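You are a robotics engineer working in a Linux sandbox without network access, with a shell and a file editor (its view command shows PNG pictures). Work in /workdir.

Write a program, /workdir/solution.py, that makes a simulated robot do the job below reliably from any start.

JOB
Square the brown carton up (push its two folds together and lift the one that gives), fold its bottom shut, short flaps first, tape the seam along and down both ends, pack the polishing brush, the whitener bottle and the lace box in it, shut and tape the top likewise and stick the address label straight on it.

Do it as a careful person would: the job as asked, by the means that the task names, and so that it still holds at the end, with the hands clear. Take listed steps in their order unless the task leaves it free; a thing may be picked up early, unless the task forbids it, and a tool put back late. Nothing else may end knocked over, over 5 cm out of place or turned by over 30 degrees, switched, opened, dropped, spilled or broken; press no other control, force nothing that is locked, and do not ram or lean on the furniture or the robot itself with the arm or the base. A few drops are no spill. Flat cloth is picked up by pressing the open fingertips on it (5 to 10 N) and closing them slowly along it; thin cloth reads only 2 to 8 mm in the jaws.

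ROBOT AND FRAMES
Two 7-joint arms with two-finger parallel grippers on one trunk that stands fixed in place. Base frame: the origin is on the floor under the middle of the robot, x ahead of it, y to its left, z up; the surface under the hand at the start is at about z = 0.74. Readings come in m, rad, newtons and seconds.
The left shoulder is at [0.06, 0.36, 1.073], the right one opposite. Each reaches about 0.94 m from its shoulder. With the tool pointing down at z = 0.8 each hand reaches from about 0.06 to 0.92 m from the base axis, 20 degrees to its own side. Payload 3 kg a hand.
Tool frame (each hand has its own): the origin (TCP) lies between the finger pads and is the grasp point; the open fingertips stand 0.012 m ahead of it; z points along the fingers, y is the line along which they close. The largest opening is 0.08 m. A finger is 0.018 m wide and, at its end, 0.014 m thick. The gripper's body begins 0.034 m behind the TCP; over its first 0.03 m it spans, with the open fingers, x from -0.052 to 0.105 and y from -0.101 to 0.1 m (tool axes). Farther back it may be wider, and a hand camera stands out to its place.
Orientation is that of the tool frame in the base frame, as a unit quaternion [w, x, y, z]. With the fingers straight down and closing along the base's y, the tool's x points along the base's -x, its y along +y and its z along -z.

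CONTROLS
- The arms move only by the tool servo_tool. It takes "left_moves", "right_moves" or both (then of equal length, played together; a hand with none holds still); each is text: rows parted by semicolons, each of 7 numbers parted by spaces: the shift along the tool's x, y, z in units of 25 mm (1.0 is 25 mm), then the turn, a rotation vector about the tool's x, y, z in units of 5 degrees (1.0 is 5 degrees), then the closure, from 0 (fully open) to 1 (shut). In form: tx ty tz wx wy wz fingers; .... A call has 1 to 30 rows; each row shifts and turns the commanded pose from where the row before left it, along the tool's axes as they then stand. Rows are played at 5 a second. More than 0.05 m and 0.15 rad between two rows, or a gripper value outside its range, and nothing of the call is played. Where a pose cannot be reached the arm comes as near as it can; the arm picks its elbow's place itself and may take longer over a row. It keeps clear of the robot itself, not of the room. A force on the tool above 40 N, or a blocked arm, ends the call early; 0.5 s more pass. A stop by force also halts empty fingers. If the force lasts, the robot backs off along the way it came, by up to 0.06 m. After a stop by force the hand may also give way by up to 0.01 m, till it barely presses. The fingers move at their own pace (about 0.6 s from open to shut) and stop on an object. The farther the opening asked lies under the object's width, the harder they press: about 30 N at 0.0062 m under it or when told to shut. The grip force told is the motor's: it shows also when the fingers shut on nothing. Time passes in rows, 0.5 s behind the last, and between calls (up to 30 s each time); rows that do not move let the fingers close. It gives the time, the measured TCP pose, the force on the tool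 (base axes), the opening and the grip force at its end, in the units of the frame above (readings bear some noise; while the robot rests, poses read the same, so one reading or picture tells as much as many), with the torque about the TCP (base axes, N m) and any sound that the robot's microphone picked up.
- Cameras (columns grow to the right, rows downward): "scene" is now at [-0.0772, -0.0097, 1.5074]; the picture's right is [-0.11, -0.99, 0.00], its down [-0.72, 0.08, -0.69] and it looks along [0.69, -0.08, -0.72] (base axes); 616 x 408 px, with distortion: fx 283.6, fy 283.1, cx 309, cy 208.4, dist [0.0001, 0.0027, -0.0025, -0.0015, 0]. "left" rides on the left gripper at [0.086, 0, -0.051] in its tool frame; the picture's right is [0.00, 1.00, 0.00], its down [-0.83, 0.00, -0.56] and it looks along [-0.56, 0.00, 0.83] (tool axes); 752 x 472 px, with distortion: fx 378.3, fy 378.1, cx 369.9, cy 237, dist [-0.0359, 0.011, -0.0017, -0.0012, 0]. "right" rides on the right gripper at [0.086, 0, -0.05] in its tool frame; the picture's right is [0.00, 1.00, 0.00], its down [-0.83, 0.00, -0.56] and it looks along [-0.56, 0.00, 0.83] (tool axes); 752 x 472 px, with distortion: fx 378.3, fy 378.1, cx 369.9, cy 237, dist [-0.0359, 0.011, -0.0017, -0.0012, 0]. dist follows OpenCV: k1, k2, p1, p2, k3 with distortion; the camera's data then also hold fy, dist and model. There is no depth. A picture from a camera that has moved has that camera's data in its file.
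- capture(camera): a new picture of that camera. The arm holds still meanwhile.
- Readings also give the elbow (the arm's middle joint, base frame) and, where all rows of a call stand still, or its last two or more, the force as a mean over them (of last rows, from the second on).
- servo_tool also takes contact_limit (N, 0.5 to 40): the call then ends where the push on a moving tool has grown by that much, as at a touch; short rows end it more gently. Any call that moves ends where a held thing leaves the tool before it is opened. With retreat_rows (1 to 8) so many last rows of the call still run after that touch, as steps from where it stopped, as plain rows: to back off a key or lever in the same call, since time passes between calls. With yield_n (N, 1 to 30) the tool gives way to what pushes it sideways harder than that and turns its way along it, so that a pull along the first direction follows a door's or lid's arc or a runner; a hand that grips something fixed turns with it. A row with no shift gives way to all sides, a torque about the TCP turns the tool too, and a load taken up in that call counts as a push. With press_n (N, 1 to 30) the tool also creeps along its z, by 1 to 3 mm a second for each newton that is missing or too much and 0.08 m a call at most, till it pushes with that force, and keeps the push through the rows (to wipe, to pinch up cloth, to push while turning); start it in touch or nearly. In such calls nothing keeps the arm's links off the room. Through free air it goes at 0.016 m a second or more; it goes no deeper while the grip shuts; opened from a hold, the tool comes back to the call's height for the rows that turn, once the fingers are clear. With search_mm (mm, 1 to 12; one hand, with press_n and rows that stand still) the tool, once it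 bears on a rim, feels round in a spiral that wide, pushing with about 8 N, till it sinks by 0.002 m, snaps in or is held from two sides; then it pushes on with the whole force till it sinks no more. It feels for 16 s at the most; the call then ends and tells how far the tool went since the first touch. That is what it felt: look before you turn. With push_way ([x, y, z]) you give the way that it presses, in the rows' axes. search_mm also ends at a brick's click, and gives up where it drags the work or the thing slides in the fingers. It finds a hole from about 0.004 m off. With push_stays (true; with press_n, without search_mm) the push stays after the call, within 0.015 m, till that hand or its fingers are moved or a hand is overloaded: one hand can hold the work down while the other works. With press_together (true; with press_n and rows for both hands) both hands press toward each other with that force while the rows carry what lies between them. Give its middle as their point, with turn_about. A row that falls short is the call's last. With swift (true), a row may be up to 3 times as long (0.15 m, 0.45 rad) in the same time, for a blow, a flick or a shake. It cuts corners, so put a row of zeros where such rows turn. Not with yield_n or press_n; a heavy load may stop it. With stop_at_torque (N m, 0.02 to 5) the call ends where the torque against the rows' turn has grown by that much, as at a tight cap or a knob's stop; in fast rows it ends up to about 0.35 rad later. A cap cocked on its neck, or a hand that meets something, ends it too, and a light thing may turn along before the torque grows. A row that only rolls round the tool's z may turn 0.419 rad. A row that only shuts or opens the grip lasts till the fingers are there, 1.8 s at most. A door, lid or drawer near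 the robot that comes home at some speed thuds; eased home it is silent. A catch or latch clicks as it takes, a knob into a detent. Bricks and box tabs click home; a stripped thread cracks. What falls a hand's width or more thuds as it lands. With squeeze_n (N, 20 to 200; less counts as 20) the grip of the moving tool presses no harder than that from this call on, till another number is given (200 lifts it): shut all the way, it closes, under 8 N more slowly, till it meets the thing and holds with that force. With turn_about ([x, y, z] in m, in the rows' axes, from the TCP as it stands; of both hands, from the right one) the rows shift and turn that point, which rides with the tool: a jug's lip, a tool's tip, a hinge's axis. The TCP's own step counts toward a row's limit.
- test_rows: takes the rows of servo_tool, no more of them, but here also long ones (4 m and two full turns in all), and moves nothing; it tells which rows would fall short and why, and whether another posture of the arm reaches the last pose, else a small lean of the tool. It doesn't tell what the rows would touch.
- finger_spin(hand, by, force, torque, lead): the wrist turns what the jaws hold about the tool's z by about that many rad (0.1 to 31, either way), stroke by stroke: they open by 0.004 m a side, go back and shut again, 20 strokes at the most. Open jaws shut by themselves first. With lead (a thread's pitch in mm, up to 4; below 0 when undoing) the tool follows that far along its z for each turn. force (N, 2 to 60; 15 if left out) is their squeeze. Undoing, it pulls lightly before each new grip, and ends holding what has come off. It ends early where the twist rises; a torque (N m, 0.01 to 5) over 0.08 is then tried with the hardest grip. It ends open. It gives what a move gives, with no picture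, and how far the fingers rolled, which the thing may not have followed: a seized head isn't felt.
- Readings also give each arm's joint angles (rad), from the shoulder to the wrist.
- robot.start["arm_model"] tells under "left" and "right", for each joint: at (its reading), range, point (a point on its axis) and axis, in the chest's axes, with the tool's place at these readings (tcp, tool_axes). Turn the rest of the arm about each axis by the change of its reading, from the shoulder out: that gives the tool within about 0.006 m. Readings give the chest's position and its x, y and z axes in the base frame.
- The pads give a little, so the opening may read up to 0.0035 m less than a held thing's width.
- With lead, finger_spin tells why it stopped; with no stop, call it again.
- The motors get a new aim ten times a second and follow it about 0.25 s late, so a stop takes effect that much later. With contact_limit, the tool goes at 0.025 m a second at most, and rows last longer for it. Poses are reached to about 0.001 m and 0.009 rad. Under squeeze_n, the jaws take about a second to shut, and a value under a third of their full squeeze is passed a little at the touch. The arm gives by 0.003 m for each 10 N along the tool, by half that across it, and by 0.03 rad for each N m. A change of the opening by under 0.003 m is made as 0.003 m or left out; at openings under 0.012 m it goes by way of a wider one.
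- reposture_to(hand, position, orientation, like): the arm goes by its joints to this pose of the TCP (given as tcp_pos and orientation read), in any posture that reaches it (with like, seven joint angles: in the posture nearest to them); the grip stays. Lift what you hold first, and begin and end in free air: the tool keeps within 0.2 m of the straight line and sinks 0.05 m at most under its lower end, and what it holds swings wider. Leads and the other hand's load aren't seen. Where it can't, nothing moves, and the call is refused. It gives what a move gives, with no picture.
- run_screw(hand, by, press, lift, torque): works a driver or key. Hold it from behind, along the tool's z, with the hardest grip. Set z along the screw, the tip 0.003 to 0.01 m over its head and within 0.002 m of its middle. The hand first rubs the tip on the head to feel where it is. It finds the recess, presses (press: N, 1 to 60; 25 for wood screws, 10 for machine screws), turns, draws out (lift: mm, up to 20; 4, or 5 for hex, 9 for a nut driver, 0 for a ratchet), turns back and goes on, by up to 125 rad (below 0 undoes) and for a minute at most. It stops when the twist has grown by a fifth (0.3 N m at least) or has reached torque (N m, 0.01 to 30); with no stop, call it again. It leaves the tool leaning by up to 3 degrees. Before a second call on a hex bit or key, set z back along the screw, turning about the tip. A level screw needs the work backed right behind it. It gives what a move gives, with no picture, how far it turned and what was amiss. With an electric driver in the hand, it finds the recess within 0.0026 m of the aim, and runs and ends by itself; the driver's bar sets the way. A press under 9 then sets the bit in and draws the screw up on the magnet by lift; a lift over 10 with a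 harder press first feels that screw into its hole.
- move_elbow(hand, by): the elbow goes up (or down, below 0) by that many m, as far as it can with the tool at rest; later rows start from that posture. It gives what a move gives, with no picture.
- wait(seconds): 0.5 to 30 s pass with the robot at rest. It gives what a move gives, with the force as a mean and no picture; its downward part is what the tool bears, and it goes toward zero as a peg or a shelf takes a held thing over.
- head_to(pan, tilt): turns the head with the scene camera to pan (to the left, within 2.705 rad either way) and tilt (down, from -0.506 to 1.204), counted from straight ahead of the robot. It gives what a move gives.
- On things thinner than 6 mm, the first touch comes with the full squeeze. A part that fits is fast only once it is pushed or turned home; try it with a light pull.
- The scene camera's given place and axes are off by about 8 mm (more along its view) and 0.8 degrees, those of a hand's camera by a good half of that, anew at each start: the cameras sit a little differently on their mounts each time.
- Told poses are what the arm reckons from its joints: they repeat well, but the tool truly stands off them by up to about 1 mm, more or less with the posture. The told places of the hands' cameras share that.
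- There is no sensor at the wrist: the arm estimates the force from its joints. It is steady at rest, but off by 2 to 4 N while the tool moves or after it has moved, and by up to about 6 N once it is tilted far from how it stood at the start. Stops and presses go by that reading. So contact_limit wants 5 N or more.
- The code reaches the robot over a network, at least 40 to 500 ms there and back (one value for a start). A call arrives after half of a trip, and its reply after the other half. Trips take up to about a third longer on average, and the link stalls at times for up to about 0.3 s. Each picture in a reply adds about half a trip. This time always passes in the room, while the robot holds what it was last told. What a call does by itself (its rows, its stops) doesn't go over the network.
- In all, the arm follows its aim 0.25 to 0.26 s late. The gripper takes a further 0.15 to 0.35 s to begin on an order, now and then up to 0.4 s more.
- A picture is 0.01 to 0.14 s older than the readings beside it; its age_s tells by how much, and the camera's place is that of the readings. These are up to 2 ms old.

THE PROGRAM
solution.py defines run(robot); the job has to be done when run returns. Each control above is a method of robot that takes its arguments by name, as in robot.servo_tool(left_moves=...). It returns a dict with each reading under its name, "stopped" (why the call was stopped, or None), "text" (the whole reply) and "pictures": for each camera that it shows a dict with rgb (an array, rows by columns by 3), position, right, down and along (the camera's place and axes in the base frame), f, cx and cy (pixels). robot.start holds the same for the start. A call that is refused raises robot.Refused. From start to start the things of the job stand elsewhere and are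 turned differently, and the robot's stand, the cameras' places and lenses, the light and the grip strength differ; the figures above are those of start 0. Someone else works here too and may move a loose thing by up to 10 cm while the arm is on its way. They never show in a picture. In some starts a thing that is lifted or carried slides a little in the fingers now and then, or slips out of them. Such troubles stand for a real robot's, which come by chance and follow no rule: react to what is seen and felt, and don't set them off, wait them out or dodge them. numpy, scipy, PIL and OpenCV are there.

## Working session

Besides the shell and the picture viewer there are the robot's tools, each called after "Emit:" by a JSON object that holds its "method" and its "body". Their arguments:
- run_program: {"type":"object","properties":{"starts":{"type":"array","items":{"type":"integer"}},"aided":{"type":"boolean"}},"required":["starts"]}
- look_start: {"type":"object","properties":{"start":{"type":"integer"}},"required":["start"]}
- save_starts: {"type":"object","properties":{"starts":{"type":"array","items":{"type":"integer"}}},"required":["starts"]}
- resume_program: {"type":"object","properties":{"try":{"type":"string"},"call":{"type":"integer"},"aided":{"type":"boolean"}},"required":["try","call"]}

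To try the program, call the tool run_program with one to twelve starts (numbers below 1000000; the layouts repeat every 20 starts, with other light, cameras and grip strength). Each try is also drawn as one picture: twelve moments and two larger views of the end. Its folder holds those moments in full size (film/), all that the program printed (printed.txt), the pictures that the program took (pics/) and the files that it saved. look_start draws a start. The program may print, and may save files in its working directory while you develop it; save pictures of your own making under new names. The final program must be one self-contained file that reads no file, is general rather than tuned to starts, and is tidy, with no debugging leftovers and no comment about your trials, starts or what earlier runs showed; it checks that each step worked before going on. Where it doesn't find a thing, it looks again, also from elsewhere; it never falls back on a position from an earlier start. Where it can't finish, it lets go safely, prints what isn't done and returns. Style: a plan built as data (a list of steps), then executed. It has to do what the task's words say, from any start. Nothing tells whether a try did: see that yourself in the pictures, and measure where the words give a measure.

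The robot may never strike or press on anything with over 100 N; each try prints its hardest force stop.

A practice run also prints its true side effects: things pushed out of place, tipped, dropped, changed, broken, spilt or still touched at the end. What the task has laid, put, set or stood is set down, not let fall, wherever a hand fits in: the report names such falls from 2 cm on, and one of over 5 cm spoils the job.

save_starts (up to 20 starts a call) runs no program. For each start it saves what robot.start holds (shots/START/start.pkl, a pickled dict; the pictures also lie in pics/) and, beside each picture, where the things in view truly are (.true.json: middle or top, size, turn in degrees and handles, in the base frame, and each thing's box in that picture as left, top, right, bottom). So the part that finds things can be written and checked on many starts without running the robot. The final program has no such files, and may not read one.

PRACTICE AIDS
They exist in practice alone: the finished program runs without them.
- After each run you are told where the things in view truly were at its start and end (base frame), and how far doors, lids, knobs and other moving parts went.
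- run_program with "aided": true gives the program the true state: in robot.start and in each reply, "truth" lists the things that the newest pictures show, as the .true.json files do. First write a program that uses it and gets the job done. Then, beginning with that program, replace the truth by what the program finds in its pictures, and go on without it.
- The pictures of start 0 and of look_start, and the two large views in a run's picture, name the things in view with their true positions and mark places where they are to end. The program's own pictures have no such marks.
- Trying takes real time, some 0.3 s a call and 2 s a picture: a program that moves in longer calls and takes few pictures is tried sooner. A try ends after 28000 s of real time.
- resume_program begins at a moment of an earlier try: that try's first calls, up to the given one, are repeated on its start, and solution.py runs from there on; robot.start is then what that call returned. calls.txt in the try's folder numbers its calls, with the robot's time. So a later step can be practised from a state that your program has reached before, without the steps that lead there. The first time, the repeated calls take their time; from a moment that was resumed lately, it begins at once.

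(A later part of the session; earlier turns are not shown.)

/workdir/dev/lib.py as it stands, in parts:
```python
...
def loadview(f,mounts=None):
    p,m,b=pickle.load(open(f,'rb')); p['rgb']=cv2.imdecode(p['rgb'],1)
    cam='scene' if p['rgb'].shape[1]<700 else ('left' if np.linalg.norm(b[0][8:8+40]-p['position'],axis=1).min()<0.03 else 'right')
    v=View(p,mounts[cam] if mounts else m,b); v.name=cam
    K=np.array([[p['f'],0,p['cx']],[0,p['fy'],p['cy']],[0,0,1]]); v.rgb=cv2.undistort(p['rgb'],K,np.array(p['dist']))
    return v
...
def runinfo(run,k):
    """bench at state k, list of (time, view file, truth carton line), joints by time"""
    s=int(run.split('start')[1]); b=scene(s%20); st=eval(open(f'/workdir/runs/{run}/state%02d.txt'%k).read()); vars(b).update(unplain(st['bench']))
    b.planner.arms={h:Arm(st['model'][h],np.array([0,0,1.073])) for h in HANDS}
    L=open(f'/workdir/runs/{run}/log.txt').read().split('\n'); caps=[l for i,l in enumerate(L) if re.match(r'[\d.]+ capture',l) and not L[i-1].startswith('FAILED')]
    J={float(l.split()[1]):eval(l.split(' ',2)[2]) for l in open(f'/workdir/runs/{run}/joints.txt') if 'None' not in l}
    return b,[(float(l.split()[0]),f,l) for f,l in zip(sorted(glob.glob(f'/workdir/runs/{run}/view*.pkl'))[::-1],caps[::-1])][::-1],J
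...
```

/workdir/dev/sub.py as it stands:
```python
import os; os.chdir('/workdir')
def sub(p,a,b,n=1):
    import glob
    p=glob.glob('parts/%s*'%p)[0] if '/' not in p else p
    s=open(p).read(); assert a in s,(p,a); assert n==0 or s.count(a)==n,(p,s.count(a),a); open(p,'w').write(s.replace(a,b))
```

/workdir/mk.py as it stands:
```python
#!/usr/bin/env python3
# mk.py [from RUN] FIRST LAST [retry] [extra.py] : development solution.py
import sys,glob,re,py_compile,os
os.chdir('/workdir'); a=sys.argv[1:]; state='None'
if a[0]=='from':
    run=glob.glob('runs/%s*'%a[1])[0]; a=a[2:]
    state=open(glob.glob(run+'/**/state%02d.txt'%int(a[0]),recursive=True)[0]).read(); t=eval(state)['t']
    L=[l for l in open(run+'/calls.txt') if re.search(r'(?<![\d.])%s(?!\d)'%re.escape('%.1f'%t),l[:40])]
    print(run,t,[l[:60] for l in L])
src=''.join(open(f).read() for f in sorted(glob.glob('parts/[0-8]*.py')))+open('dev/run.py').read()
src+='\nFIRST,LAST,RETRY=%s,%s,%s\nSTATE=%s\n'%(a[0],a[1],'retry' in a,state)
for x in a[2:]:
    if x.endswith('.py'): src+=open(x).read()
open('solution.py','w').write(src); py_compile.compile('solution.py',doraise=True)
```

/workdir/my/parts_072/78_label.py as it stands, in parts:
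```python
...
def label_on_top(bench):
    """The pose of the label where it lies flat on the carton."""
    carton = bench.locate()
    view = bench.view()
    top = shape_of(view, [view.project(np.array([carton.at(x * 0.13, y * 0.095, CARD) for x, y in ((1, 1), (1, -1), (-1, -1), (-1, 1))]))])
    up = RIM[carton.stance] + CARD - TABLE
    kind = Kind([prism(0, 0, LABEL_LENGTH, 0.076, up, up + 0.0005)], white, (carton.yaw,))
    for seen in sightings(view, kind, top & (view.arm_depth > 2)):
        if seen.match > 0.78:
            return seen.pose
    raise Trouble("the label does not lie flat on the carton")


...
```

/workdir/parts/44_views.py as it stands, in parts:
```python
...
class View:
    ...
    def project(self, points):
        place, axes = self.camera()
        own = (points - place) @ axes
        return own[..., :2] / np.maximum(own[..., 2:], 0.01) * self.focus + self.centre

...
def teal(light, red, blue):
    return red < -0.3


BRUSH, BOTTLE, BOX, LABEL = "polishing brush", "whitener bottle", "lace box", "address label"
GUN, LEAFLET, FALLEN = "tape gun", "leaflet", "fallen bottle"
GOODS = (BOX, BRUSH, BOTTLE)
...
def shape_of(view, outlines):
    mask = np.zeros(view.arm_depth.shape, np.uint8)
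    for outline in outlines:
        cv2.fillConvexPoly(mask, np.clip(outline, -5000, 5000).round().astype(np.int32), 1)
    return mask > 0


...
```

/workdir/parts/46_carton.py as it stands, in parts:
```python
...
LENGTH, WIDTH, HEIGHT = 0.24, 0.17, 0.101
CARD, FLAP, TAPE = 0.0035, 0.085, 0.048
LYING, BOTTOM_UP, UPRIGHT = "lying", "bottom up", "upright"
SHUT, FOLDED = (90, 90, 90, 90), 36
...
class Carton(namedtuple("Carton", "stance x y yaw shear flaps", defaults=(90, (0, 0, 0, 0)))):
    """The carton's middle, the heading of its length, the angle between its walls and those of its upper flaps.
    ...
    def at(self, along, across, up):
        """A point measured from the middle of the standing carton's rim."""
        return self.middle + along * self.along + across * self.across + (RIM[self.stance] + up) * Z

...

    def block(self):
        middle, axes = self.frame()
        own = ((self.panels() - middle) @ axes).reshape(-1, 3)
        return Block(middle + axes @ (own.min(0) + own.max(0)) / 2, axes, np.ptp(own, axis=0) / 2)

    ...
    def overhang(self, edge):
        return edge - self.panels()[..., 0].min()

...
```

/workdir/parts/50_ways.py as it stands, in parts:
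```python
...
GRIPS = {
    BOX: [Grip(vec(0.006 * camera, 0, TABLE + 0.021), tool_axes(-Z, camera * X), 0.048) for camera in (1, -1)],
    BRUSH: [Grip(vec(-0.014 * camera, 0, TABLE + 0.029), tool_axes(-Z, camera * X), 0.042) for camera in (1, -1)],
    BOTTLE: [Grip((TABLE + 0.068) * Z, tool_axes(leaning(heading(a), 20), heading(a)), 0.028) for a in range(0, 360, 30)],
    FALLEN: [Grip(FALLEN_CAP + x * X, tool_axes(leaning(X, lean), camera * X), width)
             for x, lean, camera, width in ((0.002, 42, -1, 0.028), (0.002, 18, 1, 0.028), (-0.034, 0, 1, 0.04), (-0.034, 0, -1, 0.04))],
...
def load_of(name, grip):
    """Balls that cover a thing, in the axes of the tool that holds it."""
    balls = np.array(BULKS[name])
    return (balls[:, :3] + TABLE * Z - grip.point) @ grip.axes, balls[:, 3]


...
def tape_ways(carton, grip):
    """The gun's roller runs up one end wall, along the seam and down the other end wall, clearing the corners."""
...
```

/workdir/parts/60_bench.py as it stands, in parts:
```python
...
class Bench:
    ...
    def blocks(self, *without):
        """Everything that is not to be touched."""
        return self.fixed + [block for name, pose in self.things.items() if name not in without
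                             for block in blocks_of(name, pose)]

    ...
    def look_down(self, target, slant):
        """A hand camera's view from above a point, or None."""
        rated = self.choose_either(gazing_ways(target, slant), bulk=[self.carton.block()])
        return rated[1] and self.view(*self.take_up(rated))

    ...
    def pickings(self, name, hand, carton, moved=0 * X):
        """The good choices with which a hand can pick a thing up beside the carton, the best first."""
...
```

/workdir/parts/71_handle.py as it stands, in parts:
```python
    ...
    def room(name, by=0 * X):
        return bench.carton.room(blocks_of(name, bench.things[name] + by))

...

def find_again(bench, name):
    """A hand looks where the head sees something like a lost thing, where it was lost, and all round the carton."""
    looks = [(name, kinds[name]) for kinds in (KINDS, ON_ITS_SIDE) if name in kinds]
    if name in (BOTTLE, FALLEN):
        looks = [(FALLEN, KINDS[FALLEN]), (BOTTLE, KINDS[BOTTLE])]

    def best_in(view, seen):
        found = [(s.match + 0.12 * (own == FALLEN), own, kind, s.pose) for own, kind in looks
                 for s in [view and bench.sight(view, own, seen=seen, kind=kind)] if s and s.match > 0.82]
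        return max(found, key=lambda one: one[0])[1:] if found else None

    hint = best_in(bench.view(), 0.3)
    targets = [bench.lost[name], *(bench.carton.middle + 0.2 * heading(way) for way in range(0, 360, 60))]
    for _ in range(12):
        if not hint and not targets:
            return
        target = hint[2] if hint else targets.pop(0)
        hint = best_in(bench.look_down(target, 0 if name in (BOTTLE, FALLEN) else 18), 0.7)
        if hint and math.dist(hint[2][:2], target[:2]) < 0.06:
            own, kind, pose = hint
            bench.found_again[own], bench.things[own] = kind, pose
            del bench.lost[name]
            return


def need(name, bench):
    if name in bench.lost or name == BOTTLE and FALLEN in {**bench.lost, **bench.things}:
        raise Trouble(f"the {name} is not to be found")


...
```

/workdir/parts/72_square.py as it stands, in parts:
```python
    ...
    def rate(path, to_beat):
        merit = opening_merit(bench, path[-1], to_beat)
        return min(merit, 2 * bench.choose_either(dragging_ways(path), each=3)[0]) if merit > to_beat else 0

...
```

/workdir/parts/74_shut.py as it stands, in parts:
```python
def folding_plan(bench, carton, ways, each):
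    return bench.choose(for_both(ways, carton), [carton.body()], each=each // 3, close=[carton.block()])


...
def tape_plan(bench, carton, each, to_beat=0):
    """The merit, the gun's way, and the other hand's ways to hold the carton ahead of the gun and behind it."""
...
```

View /workdir/my/m.png

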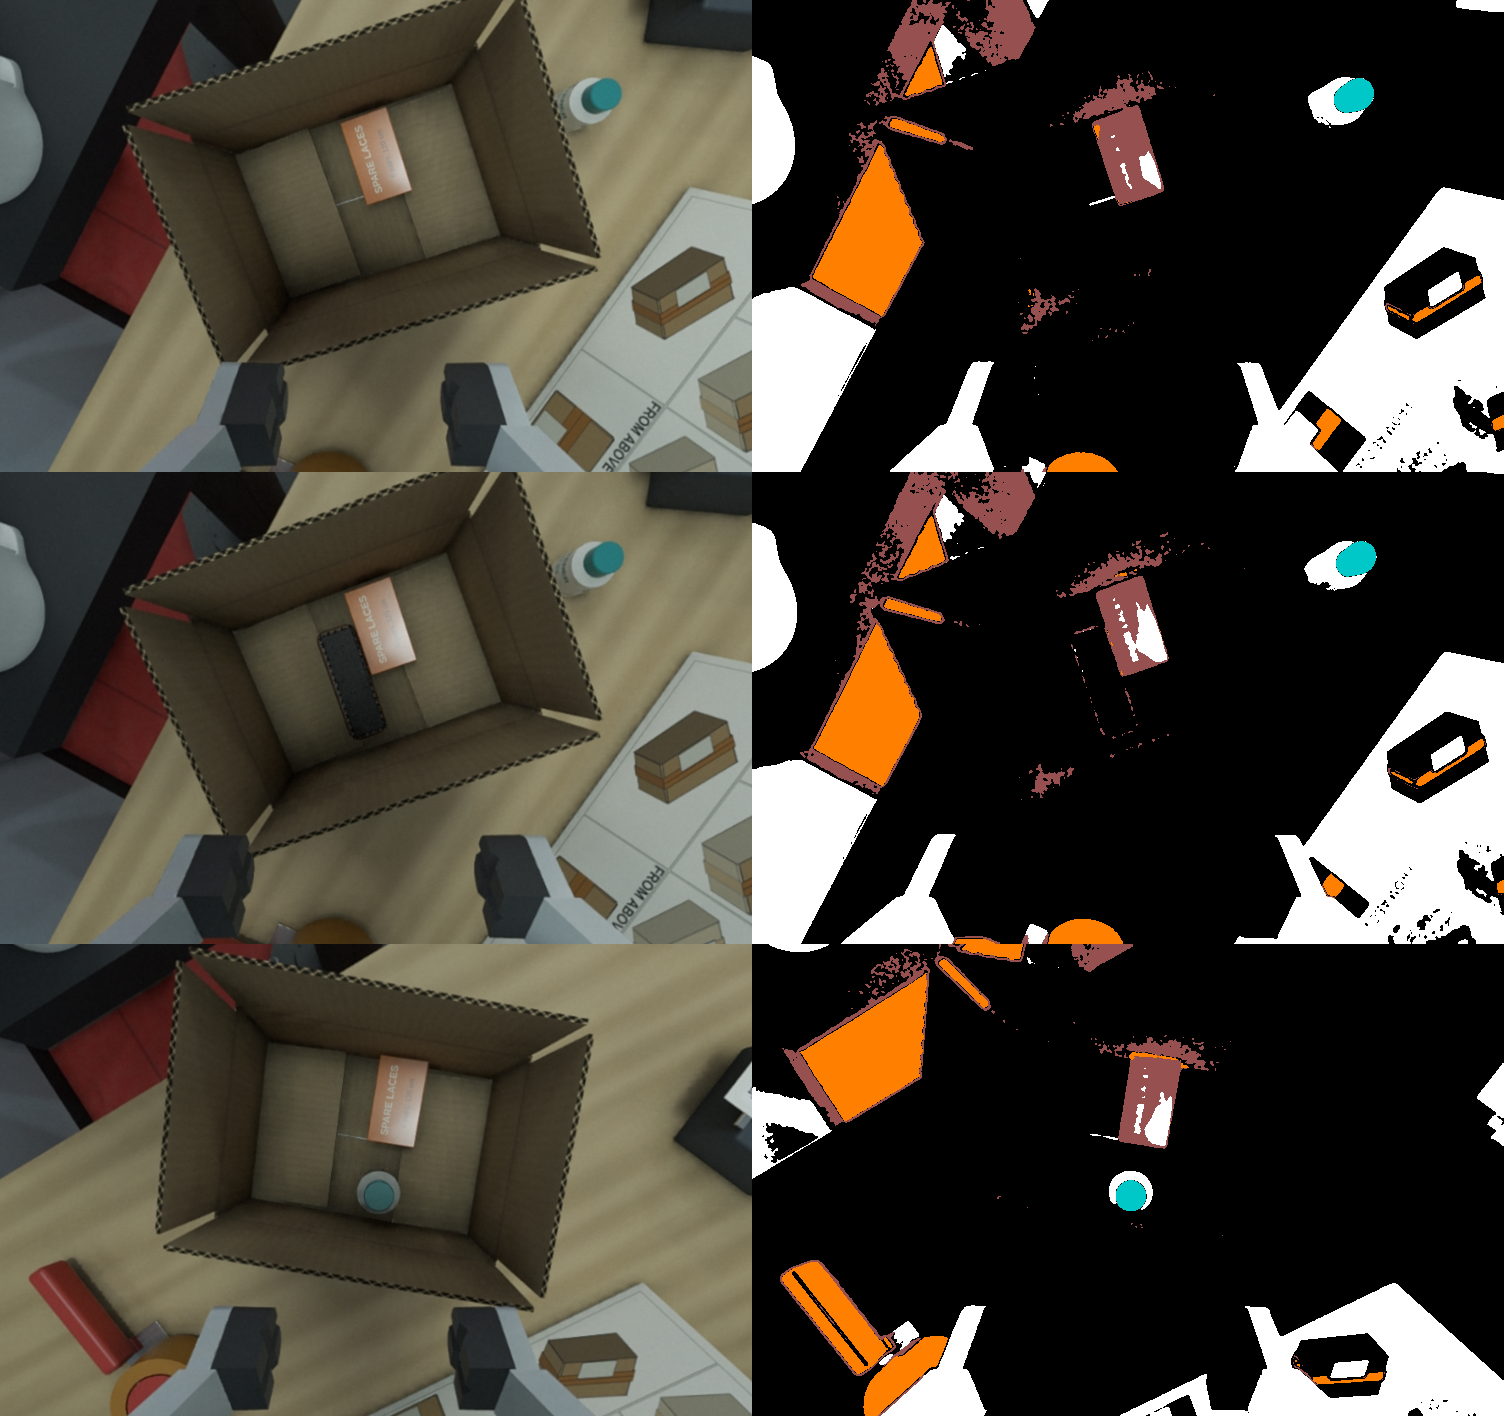

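```bash
cd /workdir && python3 - <<'E'
exec(open('dev/sub.py').read())
sub('46','''    def block(self):
        middle, axes''','''    def ring(self, wider, up):
        """The corners of a level rectangle that is a little wider than the standing carton."""
        return np.array([self.at(x * (LENGTH / 2 + wider), y * (WIDTH / 2 + wider), up)
                         for x, y in ((1, 1), (1, -1), (-1, -1), (-1, 1))])

    def block(self):
        middle, axes''')
sub('78','''    top = shape_of(view, [view.project(np.array([carton.at(x * 0.13, y * 0.095, CARD) for x, y in ((1, 1), (1, -1), (-1, -1), (-1, 1))]))])''',
'''    top = shape_of(view, [view.project(carton.ring(0.01, CARD))])''')
sub('71','''def need(name, bench):''','''def floor_cover(view, carton):
    """How many square metres of the open carton's floor do not look like card."""
    floor = shape_of(view, [view.project(carton.ring(0, 0.015 - HEIGHT))])
    light, red, blue = (view.colour[floor] - np.median(view.colour[floor], 0)).T
    return LENGTH * WIDTH * np.mean((light < -0.85) | (np.abs(red) > 0.1) | (blue > 0.15))


def lies_inside(bench, name):
    """Whether a look into the carton shows more than the goods that were packed before this one."""
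    view = name in GOODS and bench.carton.stance == UPRIGHT and bench.look_down(bench.carton.middle, 0)
    return view and floor_cover(view, bench.carton) > 0.001 + 0.0046 * GOODS.index(name)


def need(name, bench):''')
E
cat > dev/f45.py <<'E'
exec(open('/workdir/dev/lib.py').read())
for f,c in (('074_start27/view014',(0.4563,-0.1996,-131.4)),('074_start27/view028',(0.4579,-0.2068,-129.1)),('075_start27/view026',(0.4608,-0.2027,-128.8))):
    print(floor_cover(loadview(f'runs/{f}.pkl'),Carton(UPRIGHT,*c)))
E
python3 dev/f45.py
```

```text
0.005710623946037099
0.00978549538146662
0.006451399231162128
```

```bash
cd /workdir && python3 - <<'E'
exec(open('dev/sub.py').read())
s=open('parts/71_handle.py').read()
a=s.index('def floor_cover'); b=s.index('def need(name')
s=s[:a]+s[b:]
s=s.replace('''def find_again(bench, name):
    """A hand looks where the head sees something like a lost thing, where it was lost, and all round the carton."""
''','''def lies_inside(bench, name):
    """Whether the carton's floor, seen from above, shows the bottle's cap or is covered enough for a thing to be in."""
    view = name in GOODS and bench.carton.stance == UPRIGHT and bench.look_down(bench.carton.middle, 0)
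    if not view:
        return False
    floor = view.colour[shape_of(view, [view.project(bench.carton.ring(0, 0.015 - HEIGHT))])]
    light, red, blue = (floor - np.median(floor, 0)).T
    covered = np.mean((light < -0.85) | (np.abs(red) > 0.1) | (blue > 0.15))
    return {BOX: covered > 0.05, BRUSH: covered > 0.185, BOTTLE: teal(light, red, blue).mean() > 0.002}[name]


def find_again(bench, name):
    """A hand looks where the head sees something like a lost thing, in the carton, where it was lost, and all round."""
''')
s=s.replace('''    hint = best_in(bench.view(), 0.3)
''','''    hint = best_in(bench.view(), 0.3)
    if not hint and lies_inside(bench, name):
        print(f"The {name} has fallen into the carton.")
        del bench.lost[name]
        return
''')
open('parts/71_handle.py','w').write(s)
E
cat dev/scenes.py; grep -E "FAILED|^#=" runs/072_start39/log.txt | cut -c1-220
```

```text
# build rough bench states for all 20 layouts from the start pictures
exec(open('/workdir/dev/lib.py').read())
out={}
for s in range(20):
    d=pickle.load(open(f'/workdir/shots/{s}/start.pkl','rb')); b=Bench(Fake(d)); T=truth(s)
    v=View(d['pictures']['scene'],b.mounts['scene'],b.hands.all_balls()); b.note_room(v)
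    seen={n:b.sight(v,n,seen=0.4) for n in (*GOODS,LABEL,GUN)}
    def res(m):
        b.mounts['scene'][:]=m
        return np.concatenate([m/0.01]+[misfit(v,KINDS[n],vec(*T[n]['centre'][:2],f.pose[2]),f.outline)*0.3 for n,f in seen.items() if n in T])
    res(least_squares(res,np.zeros(6),x_scale=0.01,loss='soft_l1').x)
    v=View(d['pictures']['scene'],b.mounts['scene'],b.hands.all_balls()); b.note_room(v)
    for n,t in T.items():
        if 'leaflet' in n and t['centre'][1]<0.1:
            yaw=t['yaw']+90; b.fixed=[x for k,x in enumerate(b.fixed) if k<3 or x.centre[1]>0.2]+blocks_of(LEAFLET,vec(*(np.array(t['centre'])-0.0965*heading(yaw))[:2],yaw))
    if not any(x.centre[1]>0.2 for x in b.fixed[3:]): b.fixed+=blocks_of(LEAFLET,vec(b.edge+0.43,0.52,0))
    b.things={n:b.sight(v,n,seen=0.4).pose for n in seen}
    G=[Carton(LYING,b.edge+0.2,(b.things[LABEL][1]+b.things[GUN][1])/2,y,2) for y in range(-126,-55,3)]
    b.carton,sc=b.fit_carton(v,G,0.16)
    print(s,'%.3f'%b.edge,len(b.fixed),[np.round(x.centre[:2],2) for x in b.fixed[3:]],cs(b.carton)[:32],'%.2f'%sc,b.things[GUN])
    out[s]=plain({a:v for a,v in vars(b).items() if a not in('robot','hands','planner')})
pickle.dump(out,open('/workdir/my/scenes.pkl','wb'))
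for s in range(20):
    fs=sorted(glob.glob(f'/workdir/runs/*_start{s}/state01.txt'))
    if fs and int(fs[-1].split('/')[-2][:3])>=31:
        d=fs[-1].rsplit('/',1)[0]; b=Bench(Fake(pickle.load(open(f'/workdir/shots/{s}/start.pkl','rb')))); vars(b).update(unplain(eval(open(fs[-1]).read())['bench']))
        if '031_' in d: b.note_room(loadview(sorted(glob.glob(d+'/view*.pkl'))[-1],b.mounts))
        out[s]=plain({a:v for a,v in vars(b).items() if a not in('robot','hands','planner')}); print(s,d,len(b.fixed))
pickle.dump(out,open('/workdir/my/scenes.pkl','wb'))
#= 0 survey t=62 real 78 cpu 13 lying 0.6732 -0.3336 yaw -108.0 sh 2.0 fl [-0.  0.  0. -0.] | [0.699, -0.254, 0.742] -109.0/0 
#= 1 slide_clear t=214 real 172 cpu 23 lying 0.6334 -0.3601 yaw -95.4 sh 2.0 fl [-0.  0.  0. -0.] | [0.643, -0.277, 0.742] -96.0/0 
FAILED 1 open_carton t=243 Trouble('stopped in row 6 (left hand): the force on the tool passed its limit at 40 N (the readings are from after the stop); the commanded pose is now the measured one') ['open_carton:1734', '
#= 1 open_carton t=243 real 55 cpu 10 lying 0.6337 -0.3571 yaw -95.4 sh 22.0 fl [-0.  0.  0. -0.] | [0.643, -0.277, 0.742] -96.0/0 LW=2
#= 1 slide_clear t=264 real 1 cpu 0 lying 0.6335 -0.3611 yaw -95.2 sh 2.0 fl [-0.  0.  0. -0.] | [0.643, -0.277, 0.742] -96.0/0 
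#= 1 open_carton t=311 real 49 cpu 2 lying 0.6246 -0.3586 yaw -96.1 sh 29.3 fl [-0.  0.  0. -0.] | [0.64, -0.281, 0.742] -95.0/0 
FAILED 1 stand_up t=330 Trouble('the right hand missed the flap') ['stand_up:1753', 'check_pinch:1764']
#= 1 stand_up t=330 real 16 cpu 2 bottom up 0.5855 -0.2539 yaw -96.1 sh 30.0 fl [0 0 0 0] | [0.653, -0.287, 0.742] -92.0/0 LW=27
#= 1 slide_clear t=346 real 0 cpu 0 lying 0.6487 -0.3650 yaw -92.2 sh 27.1 fl [-0.  0.  0. -0.] | [0.653, -0.287, 0.742] -92.0/0 
#= 1 open_carton t=346 real 0 cpu 0 lying 0.6487 -0.3650 yaw -92.2 sh 27.1 fl [-0.  0.  0. -0.] | [0.653, -0.287, 0.742] -92.0/0 
#= 1 stand_up t=378 real 34 cpu 2 bottom up 0.5973 -0.2689 yaw -92.3 sh 35.2 fl [-1.  3.  0.  0.] | [0.547, -0.195, 0.876] -92.0/90 LW=36
#= 1 true_up t=417 real 47 cpu 2 bottom up 0.5958 -0.2722 yaw -91.6 sh 89.5 fl [-2. -0.  1.  2.] | [0.507, -0.265, 0.876] -92.0/90 LW=89
FAILED 2 make_room t=476 Trouble('there is no place to work on the carton') ['make_room:1918']
#= 2 make_room t=476 real 207 cpu 144 bottom up 0.6238 -0.2009 yaw -100.3 sh 91.3 fl [-0. -1.  1.  1.] | [0.536, -0.184, 0.876] -100.0/90 
FAILED 2 make_room t=476 Trouble('there is no place to work on the carton') ['make_room:1918']
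#= 2 make_room t=476 real 184 cpu 154 bottom up 0.6236 -0.2005 yaw -100.5 sh 91.6 fl [-1. -1.  1.  1.] | [0.536, -0.184, 0.876] -100.0/90 
FAILED 2 make_room t=476 Trouble('there is no place to work on the carton') ['make_room:1918']
#= 2 make_room t=476 real 182 cpu 153 bottom up 0.6241 -0.2004 yaw -100.1 sh 91.6 fl [ 0. -1.  1.  1.] | [0.536, -0.184, 0.876] -100.0/90 
FAILED 2 make_room t=476 Trouble('there is no place to work on the carton') ['make_room:1918']
#= 2 make_room t=476 real 172 cpu 141 bottom up 0.6240 -0.2005 yaw -100.4 sh 91.7 fl [-1. -1.  1.  1.] | [0.536, -0.184, 0.876] -100.0/90 
FAILED 2 make_room t=476 Trouble('there is no place to work on the carton') ['make_room:1918']
#= 2 make_room t=476 real 152 cpu 133 bottom up 0.6241 -0.2008 yaw -100.2 sh 91.5 fl [-0. -1.  1.  0.] | [0.536, -0.184, 0.876] -100.0/90 
```

```bash
cd /workdir && cat > dev/f46.py <<'E'
exec(open('/workdir/dev/lib.py').read())
b,caps,J=runinfo('072_start39',2)
b.homes={}; b.lost={}
print(b.edge,{k:v for k,v in b.things.items()},[ (x.centre,x.half) for x in b.fixed[3:]],flush=True)
for stance in (BOTTOM_UP,UPRIGHT):
  for yaw in range(0,180,15):
    for x in np.arange(0.07,0.2,0.03):
      row=[]
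      for y in np.arange(-0.44,0.05,0.06):
        c=Carton(stance,b.edge+x,y,yaw)
        if c.overhang(b.edge)>0.05 or c.room(b.blocks())<0.015: row.append('     .      '); continue
        shut=c._replace(flaps=SHUT)
        pick=b.pickings(GUN,'right',c)
        guns=[ch for g in GRIPS[GUN] if any(p.way.note is g for p in pick) for ch in b.planner.rate('right',tape_ways(shut,g),b.blocks(GUN),[shut.block()],load_of(GUN,g),60)]
        g=max([ch.merit for ch in guns],default=0)
        t=tape_plan(b,c,60)[0] if g else 0
        f=min(folding_plan(b,c,w,30)[0] for w in (short_flap_ways,long_flap_ways)) if t else 0
        row.append('%.1f %.1f %.1f '%(g,t,f) if g else '     0      ')
      if any('.' in r.strip(' .') or '0' in r for r in row): print(stance[:3],yaw,'x%.2f oh%.3f'%(x,c.overhang(b.edge)),'|'.join(row),flush=True)
E
(OMP_NUM_THREADS=1 OPENBLAS_NUM_THREADS=1 nohup python3 dev/f46.py > my/f46.txt 2>&1 &) ; ./mk.py 0 13 retry; sleep 20; cat my/f46.txt | cut -c1-400
```

```text
0.48400000000000026 {'lace box': array([  0.569,   0.179, -28.212]), 'polishing brush': array([  0.588,  -0.002, -23.611]), 'whitener bottle': array([ 0.694,  0.11 , -5.421]), 'address label': array([ 0.815,  0.035, 27.587]), 'tape gun': array([ 0.737, -0.68 , -5.688])} [(array([ 1.008, -0.349,  0.858]), array([0.08 , 0.215, 0.16 ])), (array([1.043, 0.496, 0.858]), array([0.08 , 0.215, 0.16 ]))]
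bot 0 x0.10 oh0.023 0.6 0.0 0.0 |0.5 0.5 0.0 |     0      |     0      |     0      |     .      |     .      |     0      |     .      
bot 0 x0.13 oh-0.007      0      |0.5 0.4 0.0 |0.3 0.2 0.0 |     0      |     0      |     .      |     .      |     .      |     .      
bot 0 x0.16 oh-0.036      0      |     0      |     0      |0.0 0.0 0.0 |     0      |     .      |     .      |     .      |     .      
bot 0 x0.19 oh-0.066      0      |     0      |     0      |     0      |     0      |     .      |     .      |     .      |     .      
bot 15 x0.10 oh0.041      0      |0.1 0.0 0.0 |0.7 0.2 0.0 |0.5 0.5 0.0 |0.3 0.3 0.0 |     .      |     .      |     .      |     .      
bot 15 x0.13 oh0.011      0      |     0      |     0      |     0      |     0      |     .      |     .      |     .      |     .      
bot 15 x0.16 oh-0.019      0      |     0      |     0      |     0      |     0      |     .      |     .      |     .      |     .      
bot 15 x0.19 oh-0.049      0      |     0      |     0      |     0      |     0      |     .      |     .      |     .      |     .      
bot 30 x0.10 oh0.049      0      |0.3 0.0 0.0 |     0      |     0      |     0      |     .      |     .      |     .      |     .      
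bot 30 x0.13 oh0.019      0      |     0      |     0      |     0      |     0      |     .      |     .      |     .      |     .      
bot 30 x0.16 oh-0.011      0      |     0      |     0      |     0      |     0      |     .      |     .      |     .      |     .      
bot 30 x0.19 oh-0.041      0      |     0      |     0      |     0      |     0      |     0      |     .      |     .      |     .      
bot 45 x0.10 oh0.047      0      |0.5 0.0 0.0 |0.5 0.0 0.0 |0.4 0.0 0.0 |     0      |     .      |     .      |     0      |     .      
bot 45 x0.13 oh0.017      0      |0.6 0.0 0.0 |0.7 0.0 0.0 |     0      |     .      |     .      |     .      |     .      |     .      
bot 45 x0.16 oh-0.013 0.1 0.0 0.0 |0.9 0.0 0.0 |     0      |     0      |     0      |     .      |     .      |     .      |     .      
bot 45 x0.19 oh-0.043 0.9 0.0 0.0 |0.1 0.0 0.0 |     0      |     0      |     0      |     .      |     .      |     .      |     .      
bot 60 x0.10 oh0.037      0      |0.2 0.0 0.0 |0.5 0.0 0.0 |0.6 0.0 0.0 |0.7 0.0 0.0 |     .      |     .      |     0      |     .      
bot 60 x0.13 oh0.007      0      |0.4 0.0 0.0 |0.8 0.0 0.0 |0.7 0.0 0.0 |0.8 0.0 0.0 |     .      |     .      |     .      |     .      
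```

Emit:
{"method": "run_program", "body": {"starts": [40,61,63,64,66,68,70,71,73,74,75,77], "aided": true}}

```text
start 40: the program ran to its end; ended at 1026 s after 494 calls; force stops 0; side effects: none; picture: runs/076_start40/film.png
truly, at the start (base frame, m): brown carton middle [0.524, -0.224, 0.742], turned -93.0 degrees; polishing brush middle [0.652, 0.186, 0.759], turned 19.0 degrees; brown carton inside top [0.48, -0.221, 0.828], turned -93.0 degrees; whitener bottle middle [0.524, -0.025, 0.775], turned 173.0 degrees; lace box middle [0.528, 0.1, 0.755], turned 117.0 degrees; address label middle [0.703, 0.03, 0.815], turned -77.0 degrees; brown carton back wall middle [0.514, -0.394, 0.752], turned to 178.0 degrees (shut 90.0, open 0.0); brown carton back top flap middle [0.608, -0.399, 0.752], turned to 0.0 degrees (shut 90.0, open 0.0); brown carton back bottom flap middle [0.421, -0.388, 0.752], turned to 0.0 degrees (shut 90.0, open 0.0); steel rod middle [0.605, 0.302, 0.762], turned 0.0 degrees; steel rod middle [0.605, 0.336, 0.762], turned 0.0 degrees; label feeder middle [0.728, 0.036, 0.777], turned -77.0 degrees; brown carton front top flap middle [0.618, -0.229, 0.742], turned to 0.0 degrees (shut 90.0, open 0.0); brown carton left wall middle [0.526, -0.189, 0.749], turned to 2.0 degrees (shut 90.0, open 0.0); brown carton front bottom flap middle [0.43, -0.219, 0.742], turned to 0.0 degrees (shut 90.0, open 0.0); steel rod middle [0.605, 0.37, 0.762], turned 0.0 degrees
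truly, at the end (base frame, m): brown carton middle [0.484, -0.13, 0.792], turned 36.0 degrees; address label middle [0.512, -0.166, 0.845], turned -54.0 degrees
truly, parts that move: brown carton back wall turns from 90 (shut) to 0 (open) degrees: 178 at the start, 45.3 to 178 on the way, 92.1 at the end; brown carton back top flap turns from 90 (shut) to 0 (open) degrees: 0 at the start, -1.4 to 90.4 on the way, 90.3 at the end; brown carton back bottom flap turns from 90 (shut) to 0 (open) degrees: 0 at the start, -6.3 to 90.4 on the way, 90.3 at the end; brown carton front top flap turns from 90 (shut) to 0 (open) degrees: 0 at the start, -0.7 to 90.4 on the way, 90.3 at the end; brown carton left wall turns from 90 (shut) to 0 (open) degrees: 2 at the start, 2 to 134.7 on the way, 87.9 at the end; brown carton front bottom flap turns from 90 (shut) to 0 (open) degrees: 0 at the start, -1.5 to 90.4 on the way, 90 at the end; brown carton left top flap turns from 90 (shut) to 0 (open) degrees: 0 at the start, -1.4 to 151.1 on the way, 91.5 at the end; brown carton left bottom flap turns from 90 (shut) to 0 (open) degrees: 0 at the start, -0.3 to 154.6 on the way, 89.7 at the end
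FAILED 5 pack t=512 Trouble('the left hand missed the lace box') ['pack:2283', 'take:1697']
Trouble while trying to pack the lace box: the left hand missed the lace box
ALL DONE upright 0.5377 -0.1987 yaw -144.5 sh 90.1 fl [90. 90. 90. 90.] | [0.484, -0.13, 0.792] 36.0/90

start 61: the program ran to its end; ended at 1112 s after 540 calls; force stops 0; side effects: none; picture: runs/076_start61/film.png
truly, at the start (base frame, m): brown carton middle [0.48, -0.065, 0.742], turned -90.0 degrees; polishing brush middle [0.415, 0.125, 0.759], turned 0.0 degrees; brown carton inside top [0.435, -0.065, 0.828], turned -90.0 degrees; whitener bottle middle [0.387, 0.207, 0.775], turned 10.0 degrees; lace box middle [0.353, 0.321, 0.755], turned 67.0 degrees; address label middle [0.59, 0.18, 0.815], turned -90.0 degrees; label feeder middle [0.616, 0.18, 0.777], turned -90.0 degrees; steel rod middle [0.505, 0.452, 0.762], turned 0.0 degrees; brown carton left wall middle [0.48, -0.03, 0.749], turned to 2.0 degrees (shut 90.0, open 0.0); steel rod middle [0.505, 0.486, 0.762], turned 0.0 degrees; brown carton back wall middle [0.48, -0.235, 0.752], turned to 178.0 degrees (shut 90.0, open 0.0); brown carton front top flap middle [0.574, -0.065, 0.742], turned to 0.0 degrees (shut 90.0, open 0.0); brown carton left top flap middle [0.57, -0.03, 0.749], turned to 0.0 degrees (shut 90.0, open 0.0); brown carton back top flap middle [0.574, -0.235, 0.752], turned to 0.0 degrees (shut 90.0, open 0.0); brown carton front bottom flap middle [0.386, -0.065, 0.742], turned to 0.0 degrees (shut 90.0, open 0.0); brown carton left bottom flap middle [0.39, -0.03, 0.749], turned to 0.0 degrees (shut 90.0, open 0.0)
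truly, at the end (base frame, m): brown carton middle [0.417, -0.111, 0.792], turned 50.0 degrees; address label middle [0.456, -0.142, 0.845], turned 140.0 degrees
truly, parts that move: brown carton left wall turns from 90 (shut) to 0 (open) degrees: 2 at the start, 2 to 135 on the way, 87.7 at the end; brown carton back wall turns from 90 (shut) to 0 (open) degrees: 178 at the start, 45 to 178 on the way, 92.3 at the end; brown carton front top flap turns from 90 (shut) to 0 (open) degrees: 0 at the start, -1.1 to 90.4 on the way, 90.4 at the end; brown carton left top flap turns from 90 (shut) to 0 (open) degrees: 0 at the start, -1.4 to 155.1 on the way, 94 at the end; brown carton back top flap turns from 90 (shut) to 0 (open) degrees: 0 at the start, -3.3 to 90.3 on the way, 90.3 at the end; brown carton front bottom flap turns from 90 (shut) to 0 (open) degrees: 0 at the start, 0 to 90.4 on the way, 90.2 at the end; brown carton left bottom flap turns from 90 (shut) to 0 (open) degrees: 0 at the start, -0.6 to 155.4 on the way, 89.9 at the end; brown carton back bottom flap turns from 90 (shut) to 0 (open) degrees: 0 at the start, -5.1 to 90.4 on the way, 90 at the end
FAILED 5 pack t=570 Trouble('the right hand felt nothing') ['pack:2282', 'slide_aside:1740', 'feel_down:488']
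Trouble while trying to pack the lace box: the right hand felt nothing
ALL DONE upright 0.4835 -0.1679 yaw -130.2 sh 90.1 fl [90. 90. 90. 90.] | [0.417, -0.111, 0.792] 50.0/90

start 63: the program ran to its end; ended at 199 s after 102 calls; force stops 0; side effects: none; picture: runs/076_start63/film.png
truly, at the start (base frame, m): brown carton middle [0.44, -0.304, 0.742], turned -91.0 degrees; polishing brush middle [0.362, 0.127, 0.759], turned 160.0 degrees; brown carton inside top [0.396, -0.303, 0.828], turned -91.0 degrees; whitener bottle middle [0.35, -0.082, 0.775], turned 90.0 degrees; lace box middle [0.352, 0.016, 0.755], turned -100.0 degrees; address label middle [0.58, -0.045, 0.815], turned -74.0 degrees; brown carton back wall middle [0.438, -0.473, 0.752], turned to 178.0 degrees (shut 90.0, open 0.0); brown carton back bottom flap middle [0.344, -0.472, 0.752], turned to 0.0 degrees (shut 90.0, open 0.0); brown carton back top flap middle [0.531, -0.475, 0.752], turned to 0.0 degrees (shut 90.0, open 0.0); brown carton left wall middle [0.441, -0.269, 0.749], turned to 2.0 degrees (shut 90.0, open 0.0); label feeder middle [0.605, -0.038, 0.777], turned -74.0 degrees; brown carton front bottom flap middle [0.347, -0.302, 0.742], turned to 0.0 degrees (shut 90.0, open 0.0); brown carton front top flap middle [0.534, -0.305, 0.742], turned to 0.0 degrees (shut 90.0, open 0.0); brown carton left bottom flap middle [0.351, -0.267, 0.749], turned to 0.0 degrees (shut 90.0, open 0.0); brown carton left top flap middle [0.531, -0.27, 0.749], turned to 0.0 degrees (shut 90.0, open 0.0); steel rod middle [0.455, 0.252, 0.762], turned 0.0 degrees
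truly, at the end (base frame, m): brown carton middle [0.328, -0.293, 0.742], turned -45.0 degrees; polishing brush middle [0.362, 0.127, 0.759], turned 160.0 degrees; brown carton inside top [0.296, -0.325, 0.828], turned -45.0 degrees; whitener bottle middle [0.35, -0.082, 0.775], turned 90.0 degrees; lace box middle [0.352, 0.016, 0.755], turned -100.0 degrees; address label middle [0.58, -0.045, 0.815], turned -74.0 degrees; brown carton back bottom flap middle [0.37, -0.469, 0.816], turned to 0.0 degrees (shut 90.0, open 0.0); brown carton back wall middle [0.437, -0.403, 0.816], turned to 155.5 degrees (shut 90.0, open 0.0); brown carton right bottom flap middle [0.404, -0.497, 0.777], turned to 0.1 degrees (shut 90.0, open 0.0)
truly, parts that move: brown carton back wall turns from 90 (shut) to 0 (open) degrees: 178 at the start, 92.1 to 178 on the way, 155.5 at the end; brown carton back bottom flap turns from 90 (shut) to 0 (open) degrees: 0 at the start, 0 to 0 on the way, 0 at the end; brown carton back top flap turns from 90 (shut) to 0 (open) degrees: 0 at the start, 0 to 0 on the way, 0 at the end; brown carton left wall turns from 90 (shut) to 0 (open) degrees: 2 at the start, 2 to 87.9 on the way, 24.5 at the end; brown carton front bottom flap turns from 90 (shut) to 0 (open) degrees: 0 at the start, 0 to 0.1 on the way, 0.1 at the end; brown carton front top flap turns from 90 (shut) to 0 (open) degrees: 0 at the start, 0 to 0 on the way, 0 at the end; brown carton left bottom flap turns from 90 (shut) to 0 (open) degrees: 0 at the start, 0 to 0 on the way, 0 at the end; brown carton left top flap turns from 90 (shut) to 0 (open) degrees: 0 at the start, 0 to 0 on the way, 0 at the end
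FAILED 1 stand_up t=160 Trouble('the arms cannot reach there') ['stand_up:1954', 'begin:1610', 'take_up:1604']
Trouble while trying to square the carton up: the arms cannot reach there
FAILED 1 stand_up t=166 Trouble('the arms cannot reach there') ['stand_up:1954', 'begin:1610', 'take_up:1604']
Trouble while trying to square the carton up: the arms cannot reach there
FAILED 1 stand_up t=172 Trouble('the arms cannot reach there') ['stand_up:1954', 'begin:1610', 'take_up:1604']
Trouble while trying to square the carton up: the arms cannot reach there
FAILED 1 stand_up t=177 Trouble('the arms cannot reach there') ['stand_up:1954', 'begin:1610', 'take_up:1604']
Trouble while trying to square the carton up: the arms cannot reach there
FAILED 1 stand_up t=182 Trouble('the arms cannot reach there') ['stand_up:1954', 'begin:1610', 'take_up:1604']
Trouble while trying to square the carton up: the arms cannot reach there
FAILED 1 stand_up t=188 Trouble('the arms cannot reach there') ['stand_up:1954', 'begin:1610', 'take_up:1604']
Trouble while trying to square the carton up: the arms cannot reach there
FAILED 1 stand_up t=193 Trouble('the arms cannot reach there') ['stand_up:1954', 'begin:1610', 'take_up:1604']
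Trouble while trying to square the carton up: the arms cannot reach there
GAVE UP at 1 square the carton up

start 64: the program ran to its end; ended at 1005 s after 514 calls; force stops 0; side effects: none; picture: runs/076_start64/film.png
truly, at the start (base frame, m): brown carton middle [0.43, -0.065, 0.742], turned -90.0 degrees; polishing brush middle [0.375, 0.137, 0.759], turned 168.0 degrees; brown carton inside top [0.385, -0.065, 0.828], turned -90.0 degrees; whitener bottle middle [0.444, 0.233, 0.775], turned 16.0 degrees; lace box middle [0.348, 0.26, 0.755], turned -9.0 degrees; address label middle [0.54, 0.18, 0.815], turned -90.0 degrees; label feeder middle [0.566, 0.18, 0.777], turned -90.0 degrees; steel rod middle [0.455, 0.452, 0.762], turned 0.0 degrees; brown carton left top flap middle [0.52, -0.03, 0.749], turned to 0.0 degrees (shut 90.0, open 0.0); brown carton front top flap middle [0.524, -0.065, 0.742], turned to 0.0 degrees (shut 90.0, open 0.0); brown carton left wall middle [0.43, -0.03, 0.749], turned to 2.0 degrees (shut 90.0, open 0.0); brown carton back top flap middle [0.524, -0.235, 0.752], turned to 0.0 degrees (shut 90.0, open 0.0); steel rod middle [0.455, 0.486, 0.762], turned 0.0 degrees; brown carton back wall middle [0.43, -0.235, 0.752], turned to 178.0 degrees (shut 90.0, open 0.0); leaflet middle [0.799, -0.15, 0.873], turned -90.0 degrees; steel rod middle [0.455, 0.52, 0.762], turned 0.0 degrees
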